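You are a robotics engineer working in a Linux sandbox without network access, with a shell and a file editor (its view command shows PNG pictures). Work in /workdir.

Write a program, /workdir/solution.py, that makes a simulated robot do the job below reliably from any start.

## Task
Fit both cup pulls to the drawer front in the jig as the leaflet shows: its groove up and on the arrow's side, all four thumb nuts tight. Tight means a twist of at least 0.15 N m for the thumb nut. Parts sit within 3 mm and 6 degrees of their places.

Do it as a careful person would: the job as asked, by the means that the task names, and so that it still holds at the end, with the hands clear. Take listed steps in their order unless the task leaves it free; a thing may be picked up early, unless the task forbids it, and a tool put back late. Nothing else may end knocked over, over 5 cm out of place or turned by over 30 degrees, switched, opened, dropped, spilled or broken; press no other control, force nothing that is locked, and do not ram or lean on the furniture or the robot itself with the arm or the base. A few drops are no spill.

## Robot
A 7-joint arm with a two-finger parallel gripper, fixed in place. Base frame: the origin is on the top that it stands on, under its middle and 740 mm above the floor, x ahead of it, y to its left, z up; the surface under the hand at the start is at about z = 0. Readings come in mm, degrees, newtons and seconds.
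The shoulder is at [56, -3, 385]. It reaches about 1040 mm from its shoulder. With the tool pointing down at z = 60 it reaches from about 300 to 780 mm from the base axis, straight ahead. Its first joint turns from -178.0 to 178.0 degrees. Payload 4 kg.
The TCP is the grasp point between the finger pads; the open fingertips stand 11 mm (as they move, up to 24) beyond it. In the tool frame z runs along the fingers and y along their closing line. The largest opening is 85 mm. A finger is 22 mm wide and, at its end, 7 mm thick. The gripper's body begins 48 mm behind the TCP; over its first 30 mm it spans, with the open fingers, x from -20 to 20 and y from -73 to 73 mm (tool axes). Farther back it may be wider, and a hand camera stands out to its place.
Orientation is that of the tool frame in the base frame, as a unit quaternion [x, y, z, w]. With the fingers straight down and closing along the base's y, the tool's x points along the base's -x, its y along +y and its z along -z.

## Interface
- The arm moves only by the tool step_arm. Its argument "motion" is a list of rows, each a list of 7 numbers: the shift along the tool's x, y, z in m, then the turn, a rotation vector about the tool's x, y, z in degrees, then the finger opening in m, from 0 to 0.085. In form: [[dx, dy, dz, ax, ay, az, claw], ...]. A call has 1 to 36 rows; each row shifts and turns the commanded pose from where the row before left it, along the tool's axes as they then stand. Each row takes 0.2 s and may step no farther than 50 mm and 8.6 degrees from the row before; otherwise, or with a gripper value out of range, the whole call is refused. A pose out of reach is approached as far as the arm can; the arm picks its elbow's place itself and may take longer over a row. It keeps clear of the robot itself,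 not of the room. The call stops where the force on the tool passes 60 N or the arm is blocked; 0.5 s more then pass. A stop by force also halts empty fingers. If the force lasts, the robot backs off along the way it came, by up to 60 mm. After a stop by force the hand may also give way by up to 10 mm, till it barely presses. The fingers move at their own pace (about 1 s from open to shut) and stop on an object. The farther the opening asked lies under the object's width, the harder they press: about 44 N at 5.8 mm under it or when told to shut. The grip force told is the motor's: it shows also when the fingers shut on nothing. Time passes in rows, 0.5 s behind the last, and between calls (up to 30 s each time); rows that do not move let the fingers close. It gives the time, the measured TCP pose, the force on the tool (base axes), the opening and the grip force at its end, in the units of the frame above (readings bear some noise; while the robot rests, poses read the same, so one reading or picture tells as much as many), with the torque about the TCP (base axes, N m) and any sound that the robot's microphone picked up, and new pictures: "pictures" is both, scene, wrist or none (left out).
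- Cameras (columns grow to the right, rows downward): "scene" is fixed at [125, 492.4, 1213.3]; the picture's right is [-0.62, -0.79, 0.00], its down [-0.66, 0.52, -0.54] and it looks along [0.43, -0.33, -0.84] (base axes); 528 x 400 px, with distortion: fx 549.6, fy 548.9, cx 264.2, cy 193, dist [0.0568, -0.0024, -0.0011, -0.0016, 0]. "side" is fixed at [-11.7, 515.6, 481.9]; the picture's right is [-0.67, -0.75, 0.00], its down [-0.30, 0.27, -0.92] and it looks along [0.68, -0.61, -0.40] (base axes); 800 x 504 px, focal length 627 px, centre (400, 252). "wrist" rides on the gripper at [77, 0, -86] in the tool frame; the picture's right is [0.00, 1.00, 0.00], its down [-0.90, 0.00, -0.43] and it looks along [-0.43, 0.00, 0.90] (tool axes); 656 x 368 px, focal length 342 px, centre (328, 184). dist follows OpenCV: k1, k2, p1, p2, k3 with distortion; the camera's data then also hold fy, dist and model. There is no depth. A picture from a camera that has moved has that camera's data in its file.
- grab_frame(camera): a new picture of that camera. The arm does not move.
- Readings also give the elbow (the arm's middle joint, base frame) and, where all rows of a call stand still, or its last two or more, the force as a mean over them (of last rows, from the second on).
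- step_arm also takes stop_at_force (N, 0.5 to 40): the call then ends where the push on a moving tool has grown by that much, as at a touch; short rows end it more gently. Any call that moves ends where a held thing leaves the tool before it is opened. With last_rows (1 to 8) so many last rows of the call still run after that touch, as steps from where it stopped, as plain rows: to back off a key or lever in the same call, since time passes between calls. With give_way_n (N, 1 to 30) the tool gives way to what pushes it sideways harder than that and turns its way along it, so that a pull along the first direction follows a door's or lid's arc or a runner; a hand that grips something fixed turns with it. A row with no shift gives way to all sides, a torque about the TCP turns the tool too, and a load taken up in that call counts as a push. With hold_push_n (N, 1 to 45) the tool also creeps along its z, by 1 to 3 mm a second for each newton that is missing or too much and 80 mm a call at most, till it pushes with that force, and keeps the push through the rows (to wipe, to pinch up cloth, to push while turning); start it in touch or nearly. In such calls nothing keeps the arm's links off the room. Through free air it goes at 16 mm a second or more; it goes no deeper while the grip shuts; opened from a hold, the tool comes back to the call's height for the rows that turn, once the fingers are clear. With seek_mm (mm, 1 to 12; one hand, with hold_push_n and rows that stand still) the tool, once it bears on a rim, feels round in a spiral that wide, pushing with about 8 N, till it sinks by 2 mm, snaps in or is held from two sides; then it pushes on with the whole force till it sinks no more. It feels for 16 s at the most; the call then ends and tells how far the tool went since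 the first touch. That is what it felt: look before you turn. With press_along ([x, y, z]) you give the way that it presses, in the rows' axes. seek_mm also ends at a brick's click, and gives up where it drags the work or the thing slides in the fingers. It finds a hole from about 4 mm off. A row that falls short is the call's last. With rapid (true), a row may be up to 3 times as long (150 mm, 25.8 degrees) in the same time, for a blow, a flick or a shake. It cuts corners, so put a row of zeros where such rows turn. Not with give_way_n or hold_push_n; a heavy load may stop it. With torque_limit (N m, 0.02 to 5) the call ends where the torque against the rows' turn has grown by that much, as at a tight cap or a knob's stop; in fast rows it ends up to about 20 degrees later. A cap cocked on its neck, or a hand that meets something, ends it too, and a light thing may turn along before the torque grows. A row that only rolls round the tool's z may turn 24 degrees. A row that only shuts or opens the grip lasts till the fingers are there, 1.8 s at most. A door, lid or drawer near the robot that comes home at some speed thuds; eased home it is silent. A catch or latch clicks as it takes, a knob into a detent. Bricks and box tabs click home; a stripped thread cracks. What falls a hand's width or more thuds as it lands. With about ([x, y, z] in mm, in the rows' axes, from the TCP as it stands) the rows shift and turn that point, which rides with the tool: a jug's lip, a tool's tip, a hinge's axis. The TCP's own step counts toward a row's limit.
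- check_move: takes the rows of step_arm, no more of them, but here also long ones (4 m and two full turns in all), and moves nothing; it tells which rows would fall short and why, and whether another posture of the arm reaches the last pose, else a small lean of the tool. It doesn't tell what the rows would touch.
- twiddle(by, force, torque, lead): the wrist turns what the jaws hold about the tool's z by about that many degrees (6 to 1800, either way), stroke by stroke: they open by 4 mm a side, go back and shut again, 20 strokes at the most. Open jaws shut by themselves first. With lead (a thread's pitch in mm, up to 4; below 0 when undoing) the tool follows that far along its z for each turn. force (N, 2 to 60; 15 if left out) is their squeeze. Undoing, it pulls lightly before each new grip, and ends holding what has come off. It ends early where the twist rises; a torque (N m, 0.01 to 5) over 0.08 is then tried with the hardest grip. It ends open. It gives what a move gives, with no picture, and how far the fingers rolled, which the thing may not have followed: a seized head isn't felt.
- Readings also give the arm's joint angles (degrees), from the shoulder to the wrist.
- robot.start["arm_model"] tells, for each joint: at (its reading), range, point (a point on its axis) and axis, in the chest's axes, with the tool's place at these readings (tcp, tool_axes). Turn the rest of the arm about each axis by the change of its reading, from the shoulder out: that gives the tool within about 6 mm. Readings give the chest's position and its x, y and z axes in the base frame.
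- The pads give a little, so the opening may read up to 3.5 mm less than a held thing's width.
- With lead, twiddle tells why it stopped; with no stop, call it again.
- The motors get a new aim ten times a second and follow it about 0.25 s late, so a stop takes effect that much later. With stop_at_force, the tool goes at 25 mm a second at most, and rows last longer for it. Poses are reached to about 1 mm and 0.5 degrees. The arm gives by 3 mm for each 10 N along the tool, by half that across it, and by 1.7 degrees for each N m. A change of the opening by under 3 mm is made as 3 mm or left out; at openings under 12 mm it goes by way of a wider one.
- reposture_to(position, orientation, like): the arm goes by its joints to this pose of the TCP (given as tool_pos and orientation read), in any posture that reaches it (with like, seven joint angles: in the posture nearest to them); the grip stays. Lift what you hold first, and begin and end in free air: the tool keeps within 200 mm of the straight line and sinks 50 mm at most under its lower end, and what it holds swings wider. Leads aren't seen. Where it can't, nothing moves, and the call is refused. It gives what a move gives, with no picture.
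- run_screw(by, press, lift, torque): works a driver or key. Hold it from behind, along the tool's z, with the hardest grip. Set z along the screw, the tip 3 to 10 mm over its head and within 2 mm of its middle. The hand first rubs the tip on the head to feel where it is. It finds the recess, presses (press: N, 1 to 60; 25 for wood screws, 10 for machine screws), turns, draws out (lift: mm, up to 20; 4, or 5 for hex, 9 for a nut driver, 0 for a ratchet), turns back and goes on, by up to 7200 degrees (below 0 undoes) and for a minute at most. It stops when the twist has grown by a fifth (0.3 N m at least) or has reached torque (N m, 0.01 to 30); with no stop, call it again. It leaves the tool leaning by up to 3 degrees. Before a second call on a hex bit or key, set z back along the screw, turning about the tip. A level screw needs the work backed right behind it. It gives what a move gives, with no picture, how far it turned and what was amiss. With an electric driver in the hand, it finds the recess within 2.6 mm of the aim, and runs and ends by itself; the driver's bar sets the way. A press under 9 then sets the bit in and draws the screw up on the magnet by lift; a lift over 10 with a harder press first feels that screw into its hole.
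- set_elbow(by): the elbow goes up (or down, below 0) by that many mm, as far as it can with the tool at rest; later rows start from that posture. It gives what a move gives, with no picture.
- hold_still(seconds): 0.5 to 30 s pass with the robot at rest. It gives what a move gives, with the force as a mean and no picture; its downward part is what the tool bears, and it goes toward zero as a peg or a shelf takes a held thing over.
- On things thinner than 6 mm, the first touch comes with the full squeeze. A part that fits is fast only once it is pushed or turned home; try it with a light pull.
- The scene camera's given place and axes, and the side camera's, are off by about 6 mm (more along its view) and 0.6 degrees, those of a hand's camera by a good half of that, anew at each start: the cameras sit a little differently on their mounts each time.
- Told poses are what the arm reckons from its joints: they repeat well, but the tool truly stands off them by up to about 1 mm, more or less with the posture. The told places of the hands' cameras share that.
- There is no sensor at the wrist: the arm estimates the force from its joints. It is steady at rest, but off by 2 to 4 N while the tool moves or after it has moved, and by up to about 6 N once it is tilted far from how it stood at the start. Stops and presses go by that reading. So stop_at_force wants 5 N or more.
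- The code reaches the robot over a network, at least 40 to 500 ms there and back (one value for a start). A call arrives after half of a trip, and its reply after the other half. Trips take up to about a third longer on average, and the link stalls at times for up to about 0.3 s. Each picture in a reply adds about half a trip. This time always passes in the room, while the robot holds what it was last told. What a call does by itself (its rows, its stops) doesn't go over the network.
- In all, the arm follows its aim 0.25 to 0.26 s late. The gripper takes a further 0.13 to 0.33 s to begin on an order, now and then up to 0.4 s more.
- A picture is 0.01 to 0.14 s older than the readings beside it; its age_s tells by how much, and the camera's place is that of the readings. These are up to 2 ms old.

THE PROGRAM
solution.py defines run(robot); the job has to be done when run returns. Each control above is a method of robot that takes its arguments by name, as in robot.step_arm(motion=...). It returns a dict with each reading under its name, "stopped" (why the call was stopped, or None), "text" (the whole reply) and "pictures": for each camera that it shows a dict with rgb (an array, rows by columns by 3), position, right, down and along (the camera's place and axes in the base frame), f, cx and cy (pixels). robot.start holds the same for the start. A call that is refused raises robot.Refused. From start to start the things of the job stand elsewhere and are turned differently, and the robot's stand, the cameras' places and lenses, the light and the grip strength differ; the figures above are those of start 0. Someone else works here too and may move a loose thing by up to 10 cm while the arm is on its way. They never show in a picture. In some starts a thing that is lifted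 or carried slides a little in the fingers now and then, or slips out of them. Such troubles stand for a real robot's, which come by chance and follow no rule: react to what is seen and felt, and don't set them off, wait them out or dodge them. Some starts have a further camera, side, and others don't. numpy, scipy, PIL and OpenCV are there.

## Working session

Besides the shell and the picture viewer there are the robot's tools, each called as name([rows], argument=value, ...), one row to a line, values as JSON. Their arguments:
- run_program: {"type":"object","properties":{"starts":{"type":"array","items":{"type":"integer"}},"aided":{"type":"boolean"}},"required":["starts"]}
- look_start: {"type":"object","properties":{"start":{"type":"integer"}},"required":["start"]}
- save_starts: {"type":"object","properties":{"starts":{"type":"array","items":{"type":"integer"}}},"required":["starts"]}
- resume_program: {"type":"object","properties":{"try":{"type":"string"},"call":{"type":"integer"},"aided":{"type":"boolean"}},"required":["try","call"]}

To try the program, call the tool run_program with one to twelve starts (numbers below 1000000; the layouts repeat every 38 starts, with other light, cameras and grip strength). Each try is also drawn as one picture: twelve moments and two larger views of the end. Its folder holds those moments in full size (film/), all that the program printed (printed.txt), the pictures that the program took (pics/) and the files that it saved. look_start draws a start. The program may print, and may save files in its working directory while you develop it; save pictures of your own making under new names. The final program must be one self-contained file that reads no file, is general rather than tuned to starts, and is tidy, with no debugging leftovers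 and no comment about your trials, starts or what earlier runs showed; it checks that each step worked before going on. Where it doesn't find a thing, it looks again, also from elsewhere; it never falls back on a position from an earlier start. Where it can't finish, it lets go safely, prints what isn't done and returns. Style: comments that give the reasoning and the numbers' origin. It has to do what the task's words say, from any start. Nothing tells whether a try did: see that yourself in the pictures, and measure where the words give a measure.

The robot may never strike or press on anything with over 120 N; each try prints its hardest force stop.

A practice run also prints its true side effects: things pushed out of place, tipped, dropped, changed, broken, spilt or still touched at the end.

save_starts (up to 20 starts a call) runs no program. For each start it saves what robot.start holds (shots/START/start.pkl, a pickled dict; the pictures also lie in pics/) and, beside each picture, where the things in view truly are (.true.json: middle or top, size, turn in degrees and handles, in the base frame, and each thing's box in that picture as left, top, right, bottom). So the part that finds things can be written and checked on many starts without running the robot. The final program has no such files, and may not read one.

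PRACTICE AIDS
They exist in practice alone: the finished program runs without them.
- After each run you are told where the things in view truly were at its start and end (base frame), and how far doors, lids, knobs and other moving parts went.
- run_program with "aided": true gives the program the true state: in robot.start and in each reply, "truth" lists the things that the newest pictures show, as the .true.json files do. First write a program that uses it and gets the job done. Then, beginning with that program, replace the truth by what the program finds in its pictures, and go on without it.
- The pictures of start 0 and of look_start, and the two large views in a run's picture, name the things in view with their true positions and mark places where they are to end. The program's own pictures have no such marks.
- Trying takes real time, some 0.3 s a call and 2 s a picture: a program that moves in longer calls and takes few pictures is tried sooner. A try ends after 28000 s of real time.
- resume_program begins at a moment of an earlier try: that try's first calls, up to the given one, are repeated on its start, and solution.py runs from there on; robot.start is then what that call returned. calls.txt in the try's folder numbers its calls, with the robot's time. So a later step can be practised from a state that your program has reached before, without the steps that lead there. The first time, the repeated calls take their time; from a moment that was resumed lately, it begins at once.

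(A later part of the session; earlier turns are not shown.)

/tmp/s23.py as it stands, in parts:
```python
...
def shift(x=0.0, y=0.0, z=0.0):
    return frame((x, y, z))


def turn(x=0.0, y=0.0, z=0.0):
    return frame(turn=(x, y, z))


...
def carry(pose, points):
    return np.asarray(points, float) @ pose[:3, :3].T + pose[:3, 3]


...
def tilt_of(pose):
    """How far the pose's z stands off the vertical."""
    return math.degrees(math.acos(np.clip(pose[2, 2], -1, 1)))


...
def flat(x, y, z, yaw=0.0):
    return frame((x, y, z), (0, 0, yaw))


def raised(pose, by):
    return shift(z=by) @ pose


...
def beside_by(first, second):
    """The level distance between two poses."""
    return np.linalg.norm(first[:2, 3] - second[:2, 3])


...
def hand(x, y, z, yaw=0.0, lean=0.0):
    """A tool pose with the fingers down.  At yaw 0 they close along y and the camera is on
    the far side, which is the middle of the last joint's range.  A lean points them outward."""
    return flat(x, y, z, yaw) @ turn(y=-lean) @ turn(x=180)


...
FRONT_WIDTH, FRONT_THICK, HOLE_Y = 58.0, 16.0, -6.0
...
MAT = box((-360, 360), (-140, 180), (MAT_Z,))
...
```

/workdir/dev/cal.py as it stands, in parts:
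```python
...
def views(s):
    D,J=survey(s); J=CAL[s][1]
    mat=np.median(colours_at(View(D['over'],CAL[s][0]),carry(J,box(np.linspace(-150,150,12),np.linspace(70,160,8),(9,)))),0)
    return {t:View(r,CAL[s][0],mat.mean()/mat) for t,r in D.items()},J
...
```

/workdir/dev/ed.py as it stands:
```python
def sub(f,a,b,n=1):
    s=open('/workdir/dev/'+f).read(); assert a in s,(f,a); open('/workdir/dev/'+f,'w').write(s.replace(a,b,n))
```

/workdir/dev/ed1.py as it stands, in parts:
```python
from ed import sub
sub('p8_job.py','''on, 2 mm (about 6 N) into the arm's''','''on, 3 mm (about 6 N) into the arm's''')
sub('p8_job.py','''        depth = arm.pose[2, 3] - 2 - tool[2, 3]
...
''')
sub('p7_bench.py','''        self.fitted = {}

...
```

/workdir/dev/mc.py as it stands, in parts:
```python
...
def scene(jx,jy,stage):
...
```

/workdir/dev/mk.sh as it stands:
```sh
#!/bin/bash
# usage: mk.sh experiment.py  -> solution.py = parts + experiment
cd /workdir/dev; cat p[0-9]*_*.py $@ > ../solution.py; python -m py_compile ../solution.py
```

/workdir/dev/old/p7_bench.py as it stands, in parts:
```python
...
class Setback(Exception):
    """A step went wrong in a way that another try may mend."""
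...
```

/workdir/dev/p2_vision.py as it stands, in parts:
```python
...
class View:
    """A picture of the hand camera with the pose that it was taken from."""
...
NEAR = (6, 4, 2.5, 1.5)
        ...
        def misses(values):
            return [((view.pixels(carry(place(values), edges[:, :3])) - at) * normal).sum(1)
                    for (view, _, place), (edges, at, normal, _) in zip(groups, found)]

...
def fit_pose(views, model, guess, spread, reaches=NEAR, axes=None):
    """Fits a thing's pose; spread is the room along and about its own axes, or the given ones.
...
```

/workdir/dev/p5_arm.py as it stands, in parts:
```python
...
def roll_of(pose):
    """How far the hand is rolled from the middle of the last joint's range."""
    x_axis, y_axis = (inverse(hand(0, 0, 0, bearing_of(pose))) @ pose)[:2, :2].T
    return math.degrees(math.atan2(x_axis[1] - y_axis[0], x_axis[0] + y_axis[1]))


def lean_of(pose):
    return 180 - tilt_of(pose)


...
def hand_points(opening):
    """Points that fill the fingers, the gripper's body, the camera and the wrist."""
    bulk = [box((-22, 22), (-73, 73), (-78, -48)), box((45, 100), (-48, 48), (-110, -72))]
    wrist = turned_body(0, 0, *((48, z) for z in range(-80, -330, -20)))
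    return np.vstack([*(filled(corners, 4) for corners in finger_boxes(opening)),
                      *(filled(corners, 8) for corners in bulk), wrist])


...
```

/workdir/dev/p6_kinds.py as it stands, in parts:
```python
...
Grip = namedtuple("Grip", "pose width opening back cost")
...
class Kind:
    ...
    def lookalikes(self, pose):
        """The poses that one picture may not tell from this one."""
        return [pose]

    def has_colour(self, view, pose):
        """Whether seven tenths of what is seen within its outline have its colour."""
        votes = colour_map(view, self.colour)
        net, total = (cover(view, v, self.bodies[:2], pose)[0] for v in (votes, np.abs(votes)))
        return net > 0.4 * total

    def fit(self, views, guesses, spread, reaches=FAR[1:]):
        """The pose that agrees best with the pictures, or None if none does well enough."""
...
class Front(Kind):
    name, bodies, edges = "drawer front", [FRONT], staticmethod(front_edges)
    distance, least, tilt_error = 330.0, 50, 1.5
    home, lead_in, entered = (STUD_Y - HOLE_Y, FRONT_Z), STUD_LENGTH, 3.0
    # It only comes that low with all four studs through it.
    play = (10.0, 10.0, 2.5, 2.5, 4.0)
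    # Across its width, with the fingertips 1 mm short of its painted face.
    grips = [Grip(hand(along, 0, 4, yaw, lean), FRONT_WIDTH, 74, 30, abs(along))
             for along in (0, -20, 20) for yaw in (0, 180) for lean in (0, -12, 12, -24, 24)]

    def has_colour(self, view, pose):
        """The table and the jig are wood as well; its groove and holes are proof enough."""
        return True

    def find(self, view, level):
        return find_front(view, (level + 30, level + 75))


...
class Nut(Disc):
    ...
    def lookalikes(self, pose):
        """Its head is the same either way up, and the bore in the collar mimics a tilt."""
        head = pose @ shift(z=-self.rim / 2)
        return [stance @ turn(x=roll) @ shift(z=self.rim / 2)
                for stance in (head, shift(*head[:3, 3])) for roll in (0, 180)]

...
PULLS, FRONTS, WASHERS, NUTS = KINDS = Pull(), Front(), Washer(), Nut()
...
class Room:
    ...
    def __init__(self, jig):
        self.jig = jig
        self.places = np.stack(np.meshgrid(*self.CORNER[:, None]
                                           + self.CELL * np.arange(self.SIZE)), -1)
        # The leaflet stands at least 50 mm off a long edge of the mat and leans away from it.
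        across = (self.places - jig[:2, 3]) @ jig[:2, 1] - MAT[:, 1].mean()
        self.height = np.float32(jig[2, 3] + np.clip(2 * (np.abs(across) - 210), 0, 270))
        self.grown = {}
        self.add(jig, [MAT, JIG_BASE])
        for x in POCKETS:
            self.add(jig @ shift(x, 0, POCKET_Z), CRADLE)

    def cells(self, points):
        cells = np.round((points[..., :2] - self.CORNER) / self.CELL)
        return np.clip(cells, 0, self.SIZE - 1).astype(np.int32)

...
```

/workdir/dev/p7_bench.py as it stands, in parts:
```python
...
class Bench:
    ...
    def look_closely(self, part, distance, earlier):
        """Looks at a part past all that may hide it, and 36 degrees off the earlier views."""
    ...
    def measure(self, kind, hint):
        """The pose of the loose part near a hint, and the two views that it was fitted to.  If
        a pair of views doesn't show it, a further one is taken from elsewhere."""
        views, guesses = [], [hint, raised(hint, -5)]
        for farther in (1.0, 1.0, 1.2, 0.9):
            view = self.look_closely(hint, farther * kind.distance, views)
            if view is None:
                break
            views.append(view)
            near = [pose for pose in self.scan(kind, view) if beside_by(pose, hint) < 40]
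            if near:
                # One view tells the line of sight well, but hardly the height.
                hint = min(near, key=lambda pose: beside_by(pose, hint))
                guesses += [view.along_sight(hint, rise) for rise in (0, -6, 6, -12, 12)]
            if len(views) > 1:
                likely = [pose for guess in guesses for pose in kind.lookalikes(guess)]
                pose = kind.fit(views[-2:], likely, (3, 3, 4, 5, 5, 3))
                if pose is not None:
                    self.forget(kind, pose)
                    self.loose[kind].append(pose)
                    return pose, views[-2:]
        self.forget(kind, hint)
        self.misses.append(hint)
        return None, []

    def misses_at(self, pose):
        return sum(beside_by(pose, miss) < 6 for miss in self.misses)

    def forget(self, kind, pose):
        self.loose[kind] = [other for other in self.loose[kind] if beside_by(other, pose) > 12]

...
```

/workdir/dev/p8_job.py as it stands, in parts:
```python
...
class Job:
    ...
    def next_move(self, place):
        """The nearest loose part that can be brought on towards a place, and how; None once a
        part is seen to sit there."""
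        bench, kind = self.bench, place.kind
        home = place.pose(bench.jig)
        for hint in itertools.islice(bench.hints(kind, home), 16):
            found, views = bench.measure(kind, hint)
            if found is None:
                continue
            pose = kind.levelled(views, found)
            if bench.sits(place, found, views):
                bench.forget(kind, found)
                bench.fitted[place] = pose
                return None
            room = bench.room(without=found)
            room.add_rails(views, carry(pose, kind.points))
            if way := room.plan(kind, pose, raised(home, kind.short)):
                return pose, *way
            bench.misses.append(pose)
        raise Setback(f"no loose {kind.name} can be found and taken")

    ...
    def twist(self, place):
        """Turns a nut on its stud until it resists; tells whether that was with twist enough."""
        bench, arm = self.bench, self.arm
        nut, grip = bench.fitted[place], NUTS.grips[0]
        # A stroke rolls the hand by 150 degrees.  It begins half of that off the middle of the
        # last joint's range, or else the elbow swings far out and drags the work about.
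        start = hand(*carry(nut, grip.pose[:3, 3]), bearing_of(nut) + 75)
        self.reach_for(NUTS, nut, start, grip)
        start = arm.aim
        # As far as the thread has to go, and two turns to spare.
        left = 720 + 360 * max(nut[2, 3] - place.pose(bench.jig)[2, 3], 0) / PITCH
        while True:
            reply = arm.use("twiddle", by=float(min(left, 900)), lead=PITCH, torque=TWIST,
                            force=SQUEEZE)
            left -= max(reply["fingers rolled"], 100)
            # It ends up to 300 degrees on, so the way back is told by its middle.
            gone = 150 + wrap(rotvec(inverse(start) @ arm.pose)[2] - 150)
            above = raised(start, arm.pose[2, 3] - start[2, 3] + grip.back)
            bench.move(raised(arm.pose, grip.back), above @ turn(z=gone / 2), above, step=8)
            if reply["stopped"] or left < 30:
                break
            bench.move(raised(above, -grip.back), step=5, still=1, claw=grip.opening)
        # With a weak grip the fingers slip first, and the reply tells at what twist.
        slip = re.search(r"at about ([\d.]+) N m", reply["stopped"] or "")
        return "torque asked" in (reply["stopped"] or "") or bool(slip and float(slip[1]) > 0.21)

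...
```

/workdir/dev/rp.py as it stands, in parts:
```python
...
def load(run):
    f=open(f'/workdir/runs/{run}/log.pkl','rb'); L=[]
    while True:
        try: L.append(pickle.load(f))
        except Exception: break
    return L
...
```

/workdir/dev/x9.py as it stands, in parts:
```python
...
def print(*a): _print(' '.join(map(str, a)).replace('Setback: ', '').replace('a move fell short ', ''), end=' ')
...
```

```bash
cd /workdir/dev; ls -la /tmp/pset.pkl /tmp/t.py; cat pset.py mv.py gv.py lib.py ed.py; cat /tmp/t.py
```

```text
-rw-r--r-- 1 agent agent 839685693 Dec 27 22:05 /tmp/pset.pkl
-rw-r--r-- 1 agent agent       494 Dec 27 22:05 /tmp/t.py
"""collect pull view pairs with measured poses"""
import gv,re,glob,pickle
from lib import *
S=[]
extra={'022_start18':[(56,(807.1,-90.2,36.8,-1,9.3,116.8))],'022_start20':[(52,(811.4,-147,27.3,-31.1,.9,113))],'024_start23':[(79,(730.4,-149.4,33.8,2,1.5,64)),(81,(730.4,-149.4,33.8,2,1.5,64))]}
for run in sorted(r.split('/')[-1] for r in glob.glob('/workdir/runs/024_start*'))+['022_start18','022_start20']:
    V,jig,L=gv.get(run); items=list(extra.get(run,[])); seen=[]
    if run.startswith('024'):
        for l in open(f'/workdir/runs/{run}/trace.txt'):
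            m=re.match(r'#(\d+) measure pull \((.*?)\)',l)
            if m:
                p=tuple(map(float,m[2].replace('|',' ').split()))
                if not any(np.allclose(p,q,atol=3) for q in seen): seen.append(p); items.append((int(m[1]),p))
    for i,p in items:
        j=max(k for k in range(i) if L[k][2].get('pictures'))
        S.append((run,i,flat(*p[:4])@turn(y=p[4])@turn(x=p[5]),[V(j),V(i)]))
pickle.dump([(r,i,P,[v.__dict__ for v in vs]) for r,i,P,vs in S],open('/tmp/pset.pkl','wb')); print(len(S),[round(tilt_of(s[2])) for s in S])
"""python mv.py RUN kind x,y,z,yaw,pitch,roll i j k ... : overlay & fit shares"""
import gv
from lib import *
run,kn,p=sys.argv[1:4]; idx=list(map(int,sys.argv[4:])); kind=[k for k in KINDS if kn in k.name][0]
x,y,z,a,b,c=map(float,p.split(',')); P=flat(x,y,z,a)@turn(y=b)@turn(x=c)
V,jig,L=gv.get(run); ims=[]; vs=[]
half={'pull':95,'front':300}.get(kn,45)
def F(q): return '(%.1f %.1f %.1f|%.1f %.1f %.1f)' % (*q[:3, 3], *Rotation.from_matrix(q[:3, :3]).as_euler('ZYX', degrees=True))
for i in idx:
    if not L[i][2].get('pictures'): continue
    v=V(i); vs.append(v); q,share,count=fit_pose([v],kind.edges,P,(3,3,4,5,5,3),FAR[1:])
    print(i,F(q),'%.2f'%share,count,'colour',kind.has_colour(v,P),'found',[F(f) for f in kind.find(v,jig[2,3])])
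    u,w=v.project(P[:3,3]).astype(int); ims.append(draw(v,[(P,kind.edges)],240/half,(max(u-half,0),max(w-half,0),u+half,w+half),1.2,mask=False))
for a,b in zip(vs,vs[1:]):
    q,share,count=fit_pose([a,b],kind.edges,P,(3,3,4,5,5,3),FAR[1:]); print('pair',F(q),'%.2f'%share,count)
tile(ims,min(len(ims),4),'a.png')
"""collect the calibrated views of a run: dict call -> reply, plus mount/balance/jig"""
from rp import *
import lib
from lib import View
def get(run):
    import os
    p=f'/workdir/runs/{run}/cal.pkl'
    if not os.path.exists(p):
        out={}
        def hook(G,R):
            f=G['Bench'].calibrate
            def g(s,*a):
                f(s,*a); out.update(mount=s.mount,balance=s.balance,jig=s.jig); raise End()
            G['Bench'].calibrate=g
        play(run,hook=hook,quiet=True); pickle.dump(out,open(p,'wb'))
    C=pickle.load(open(p,'rb')); L=load(run)
    return (lambda i: View(dec(L[i][2]),C['mount'],C['balance'])),C['jig'],L
import glob,sys
_src=''.join(open(f).read() for f in sorted(glob.glob('/workdir/dev/p[0-9]*_*.py')))
exec(compile(_src,'parts','exec'))
from PIL import Image
def draw(view,items,scale=2,crop=None,gain=1.0,mask=True):
    im=np.clip(view.rgb*gain,0,255).astype(np.uint8)
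    if mask: im=np.where(view.free[...,None]>0,im,im//2+np.uint8([0,0,50]))
    im=cv2.resize(np.ascontiguousarray(im),None,fx=scale,fy=scale,interpolation=cv2.INTER_CUBIC)
    for pose,model,*c in items:
        e=model((inverse(pose)@view.camera)[:3,3]) if callable(model) else model
        for u,v in (view.project(carry(pose,e[:,:3]))+.5)*scale-.5:
            if abs(u)<9999 and abs(v)<9999: cv2.circle(im,(int(round(u*8)),int(round(v*8))),8,c[0] if c else (0,255,0),-1,shift=3)
    if crop: im=im[int(crop[1]*scale):int(crop[3]*scale),int(crop[0]*scale):int(crop[2]*scale)]
    return im
def tile(ims,cols,path):
    h=max(i.shape[0] for i in ims); w=max(i.shape[1] for i in ims)
    M=np.zeros((h*((len(ims)+cols-1)//cols),w*cols,3),np.uint8)
    for k,i in enumerate(ims): M[h*(k//cols):h*(k//cols)+i.shape[0],w*(k%cols):w*(k%cols)+i.shape[1]]=i
    Image.fromarray(M).save('/workdir/v/'+path)
np.set_printoptions(precision=2,suppress=True,linewidth=160)
def sub(f,a,b,n=1):
    s=open('/workdir/dev/'+f).read(); assert a in s,(f,a); open('/workdir/dev/'+f,'w').write(s.replace(a,b,n))
from mc import *
jig,room=scene(600,-40,1)
pose=flat(690.9,54.4,26,-2.3)@turn(y=-1.2)@turn(x=-129)
for g in PULLS.grips:
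    t=pose@g.pose
    if lean_of(t)<=50 and g.width>60 and g.cost<56:
        w=carry(t,(0,0,-310))-SHOULDER
        print(g.cost,'lean %.0f roll %.0f span %.0f'%(lean_of(t),roll_of(t),np.linalg.norm(w)),reachable(t),reachable(t@shift(z=-35)),reachable(raised(t,70)),'gap %.1f %.1f'%(room.gap(carry(t,hand_points(69)),0),room.gap(carry(t@shift(z=-35),hand_points(81)),0)))
```

```bash
cd /workdir/dev; cat mc.py; cp /tmp/t.py t20.py; python t20.py
```

```text
"""planner coverage: python mc.py kind n seed"""
from lib import *
import time,sys,pickle
def scene(jx,jy,stage):
    jig=flat(jx,jy,0); room=Room(jig)
    for y in (-50,65): room.add(jig@shift(265,y,REST_Z),CRADLE)
    for x in (-100,100): room.add(jig@shift(x,-103,19),[box((-10,10),(-25,25),(0,))])
    for x in (-235,-295):
        for y in (-15,-70):
            for s in (-1,1): room.add(jig@shift(x+s*6,y,RAIL_Z),[box((-2,2),(-14,14),(0,))])
    if stage<=2: room.add(jig@shift(0,-103,35),[FRONT]) if stage<2 else None
    if stage==0: room.add(jig@shift(265,65,REST_Z),PULLS.bodies)
    for p in PLACES[:stage]: room.add(p.pose(jig),p.kind.bodies)
    return jig,room
if __name__=='__main__':
    rng=np.random.default_rng(int(sys.argv[3])); res=[]
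    while len(res)<int(sys.argv[2]):
        jx,jy=rng.choice([600,650]),rng.choice([-90,-40,10,60])
        if sys.argv[1]=='pull':
            kind,stage=PULLS,rng.integers(2); roll=rng.choice(kind.rolls); at=rng.uniform((60,-130),(300,130)); yaw=rng.normal(0,35)+180*(rng.random()<.1)
        else:
            kind,stage=NUTS,rng.integers(7,11); roll=rng.choice([0,90,90,180]); at=rng.uniform((-300,-130),(180,150)); yaw=rng.uniform(0,360)
        jig,room=scene(jx,jy,stage)
        pose=resting(jig@flat(*at,0,yaw)@turn(x=roll),kind.points,MAT_Z)
        if room.gap(carry(pose,np.vstack([kind.points,filled(PLATE,4)]) if kind is PULLS else kind.points),0)<-0.5: continue
        if kind is NUTS and room.gap(carry(pose,kind.points),12)>-1 and rng.random()<.7: continue
        t=time.time(); w=room.plan(kind,pose,raised(PLACES[stage].pose(jig),kind.short)); res.append(w is not None)
        print(jx,jy,at.round(),'yaw %.0f roll %d %.1fs'%(wrap(yaw),roll,time.time()-t),'NONE' if w is None else 'last' if w[3] else 'park w%d tilt %.0f'%(w[1].width,tilt_of(w[2])),flush=True)
    print(np.mean(res))
40 lean 39 roll 99 span 698 True True True gap -4.3 -4.7
50 lean 39 roll 100 span 699 True True True gap -2.2 -6.5
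55 lean 39 roll 100 span 703 True True True gap -18.9 -17.3
52 lean 39 roll 100 span 704 True True True gap -23.9 -22.3
52 lean 39 roll 99 span 698 True True True gap -4.3 -4.7
40 lean 49 roll 100 span 725 False False True gap -85.9 -89.2
50 lean 49 roll 100 span 726 False False True gap -86.9 -83.1
55 lean 49 roll 100 span 730 False False True gap -101.7 -98.9
52 lean 49 roll 100 span 731 False False True gap -107.3 -104.6
52 lean 49 roll 100 span 725 False False True gap -85.1 -88.4
40 lean 49 roll -80 span 725 False False True gap -85.9 -89.2
50 lean 49 roll -80 span 726 False False True gap -86.9 -83.8
55 lean 49 roll -80 span 730 False False True gap -101.7 -100.5
52 lean 49 roll -80 span 725 False False True gap -85.1 -88.4
52 lean 49 roll -80 span 731 False False True gap -107.3 -106.1
40 lean 39 roll -81 span 698 True True True gap -13.3 -30.1
50 lean 39 roll -80 span 699 True True True gap -19.1 -35.9
55 lean 39 roll -80 span 703 True True True gap -35.8 -52.6
52 lean 39 roll -81 span 698 True True True gap -13.3 -30.1
52 lean 39 roll -80 span 704 True True True gap -40.8 -57.6
```

```bash
cd /workdir/dev; cat > t20.py <<'E'
from mc import *
jig,room=scene(600,-40,1)
pose=flat(690.9,54.4,26,-2.3)@turn(y=-1.2)@turn(x=-129)
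for g in PULLS.grips:
    t=pose@g.pose
    if lean_of(t)<=40 and g.width>60 and g.cost<51:
        for back,o in((0,69),(35,81)):
            H=hand_points(o); P=carry(t@shift(z=-back),H); c,r=room.cells(P).T; d=P[:,2]-room.height[r,c]; k=d.argmin()
            print(g.cost,'roll %.0f'%roll_of(t),back,H[k],P[k],d[k])
E
python t20.py
```

```text
40 roll 99 0 [-11.    42.5   16.27] [649.5   71.73   4.72] -4.281465235285239
40 roll 99 35 [ -47.82    4.18 -300.  ] [692.57 319.87 255.29] -4.714588562232819
50 roll 100 0 [ -47.82    4.18 -320.  ] [692.51 315.47 249.85] -2.1534172057689887
50 roll 100 35 [ -47.82    4.18 -300.  ] [692.64 324.91 261.5 ] -6.498784398191503
40 roll -81 0 [ 100.  -48. -110.] [649.09 220.5   46.72] -13.284110988462245
40 roll -81 35 [ 100.  -48. -110.] [649.4  242.53  73.91] -30.089967770781428
50 roll -80 0 [ 100.  -48. -110.] [649.16 225.53  52.93] -19.068306824420915
50 roll -80 35 [ 100.  -48. -110.] [649.47 247.56  80.13] -35.8741636067401
```

```bash
cd /workdir/dev; cat > /tmp/e.py <<'E'
from ed import sub
sub('p6_kinds.py','''        # The leaflet stands at least 50 mm off a long edge of the mat and leans away from it.
        across = (self.places - jig[:2, 3]) @ jig[:2, 1] - MAT[:, 1].mean()
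        self.height = np.float32(jig[2, 3] + np.clip(2 * (np.abs(across) - 210), 0, 270))
''','''        # The leaflet stands 50 mm or more behind the mat, across from the arrow, and leans back.
        behind = (jig[:2, 3] - self.places) @ jig[:2, 1] + MAT[:, 1].min()
        self.height = np.float32(jig[2, 3] + np.clip(2 * (behind - 50), 0, 270))
''')
sub('p6_kinds.py','''    # Across its width, with the fingertips 1 mm short of its painted face.
    grips = [Grip(hand(along, 0, 4, yaw, lean), FRONT_WIDTH, 74, 30, abs(along))
             for along in (0, -20, 20) for yaw in (0, 180) for lean in (0, -12, 12, -24, 24)]
''','''    # Across its width, with the fingertips 1 mm short of its painted face, or less deep.
    grips = [Grip(hand(along, 0, over, yaw, lean), FRONT_WIDTH, 74, 30, abs(along) + cost)
             for along in (0, -20, 20) for yaw in (0, 180) for lean in (0, -12, 12, -24, 24)
             for over, cost in ((4, 0), (10, 40), (13, 80))]
''')
sub('p7_bench.py','''        views, guesses = [], [hint, raised(hint, -5)]
        for farther in (1.0, 1.0, 1.2, 0.9):
            view = self.look_closely(hint, farther * kind.distance, views)
''','''        views, guesses = [], [hint, raised(hint, -5)]
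        for farther in np.array((1.0, 1.0, 1.2, 0.9)) + 0.07 * self.misses_at(hint):
            view = self.look_closely(hint, farther * kind.distance, views)
''')
sub('p7_bench.py','''            if len(views) > 1:
                likely = [pose for guess in guesses for pose in kind.lookalikes(guess)]
                pose = kind.fit(views[-2:], likely, (3, 3, 4, 5, 5, 3))
                if pose is not None:
                    self.forget(kind, pose)
                    self.loose[kind].append(pose)
                    return pose, views[-2:]
        self.forget(kind, hint)
        self.misses.append(hint)
        return None, []
''','''            likely = [pose for guess in guesses for pose in kind.lookalikes(guess)]
            for other in views[-2::-1]:
                pose = kind.fit([other, view], likely, (3, 3, 4, 5, 5, 3))
                if pose is not None:
                    self.forget(kind, pose)
                    self.loose[kind].append(pose)
                    return pose, [other, view]
        self.forget(kind, hint)
        self.misses.append(hint)
        return None, views
''')
sub('p8_job.py','''            if found is None:
                continue
''','''            if found is None:
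                # While its colour shows at the place, no second part may be brought there.
                if beside_by(hint, home) < 8 and all(kind.has_colour(v, home) for v in views):
                    bench.loose[kind].append(hint)
                    raise Setback(f"{place} can't be made out")
                continue
''')
sub('p8_job.py','float(slip[1]) > 0.21','float(slip[1]) > 0.18')
E
PYTHONPATH=.:$PYTHONPATH python /tmp/e.py; grep -n "views\[-2::-1\]" p7_bench.py; python -c "
print([1][-2::-1],[1,2][-2::-1],[1,2,3][-2::-1])"; cat /workdir/runs/024_start17/trace.txt | tail -12
```

```text
239:            for other in views[-2::-1]:
[] [1] [2, 1]
#74 jig (649.7 -90.2 0.2|-0.1 0.0 -0.0)
#80 measure front None hint (650.2 -90.2 38.2|0.0 0.0 0.0)
#94 SETBACK no loose drawer front can be found and taken
#96 jig (649.7 -90.2 0.2|-0.1 0.0 -0.0)
#110 SETBACK no loose drawer front can be found and taken
#112 jig (649.7 -90.2 0.2|-0.1 0.0 -0.0)
#126 SETBACK no loose drawer front can be found and taken
#128 jig (649.7 -90.2 0.2|-0.1 0.0 -0.0)
#142 SETBACK no loose drawer front can be found and taken
#144 jig (649.7 -90.2 0.2|-0.1 0.0 -0.0)
#158 SETBACK no loose drawer front can be found and taken
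#158 SETBACK 6 tries have failed
```

```bash
cd /workdir/dev; cat > /tmp/e.py <<'E'
from ed import sub
sub('p8_job.py','''                if beside_by(hint, home) < 8 and all(kind.has_colour(v, home) for v in views):
''','''                if (kind is not FRONTS and beside_by(hint, home) < 8
                        and all(kind.has_colour(view, home) for view in views)):
''')
E
PYTHONPATH=.:$PYTHONPATH python /tmp/e.py; ./mk.sh xl.py
cat > ps2.py <<'E'
"""optimise the pull's shape on /tmp/pset.pkl"""
from lib import *
import lib,pickle
S=pickle.load(open('/tmp/pset.pkl','rb'))
def mk(d):
    v=View.__new__(View); v.__dict__.update(d); return v
S=[(r,i,P,[mk(d) for d in ds]) for r,i,P,ds in S]
S=[s for k,s in enumerate(S) if tilt_of(s[2])>5 or k%2==0]
def setp(p):
    lib.PLATE=np.array([(side*x,y,z) for side in (-1,1) for z in (-p['t'],0) for x,y in ((p['L']-p['c2'],21),(p['L'],21-p['c2']),(p['L'],-21+p['c']),(p['L']-p['c'],-21))],float)
    lib.CUP=np.array([(p['a']*math.copysign(abs(math.cos(a))**p['e'],math.cos(a))*math.cos(b)**p['f'],p['y0']-p['b']*math.sin(b)**p['f'],-3-p['h']*abs(math.sin(a))**p['e']*math.cos(b)**p['f']) for a in np.linspace(0,math.pi,19) for b in np.linspace(0,1.5,6)])
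def score(p):
    setp(p); sh=[fit_pose(vs,lib.pull_edges,P,(3,3,4,5,5,3),NEAR[1:])[1] for r,i,P,vs in S]
    return np.mean(sh),np.min(sh),sh
p=dict(t=3,L=53,c=4.5,c2=0.01,a=42,b=38,h=22,y0=20,e=1,f=1)
st=dict(L=-.5,a=.7,h=.5,y0=.7,b=1,e=-.07,f=-.07,c=1,c2=1.5,t=.4)
best=score(p); print(len(S),best[:2],flush=True)
for rnd in range(3):
    for k in st:
        for sg in (1,-1):
            ok=False
            while True:
                q=dict(p); q[k]+=sg*st[k]
                if q['c2']<0: break
                s=score(q)
                if s[0]>best[0]+0.0005: p,best,ok=q,s,True; print(k,round(p[k],2),'%.3f %.3f'%best[:2],flush=True)
                else: break
            if ok: break
    print(rnd,p,flush=True)
print([(r[-2:],i,round(tilt_of(P)),round(s,2)) for (r,i,P,_),s in zip(S,best[2]) if s<.75])
E
OMP_NUM_THREADS=1 nohup python ps2.py > /tmp/ps2.txt 2>&1 &
```

```text
(no output)
```

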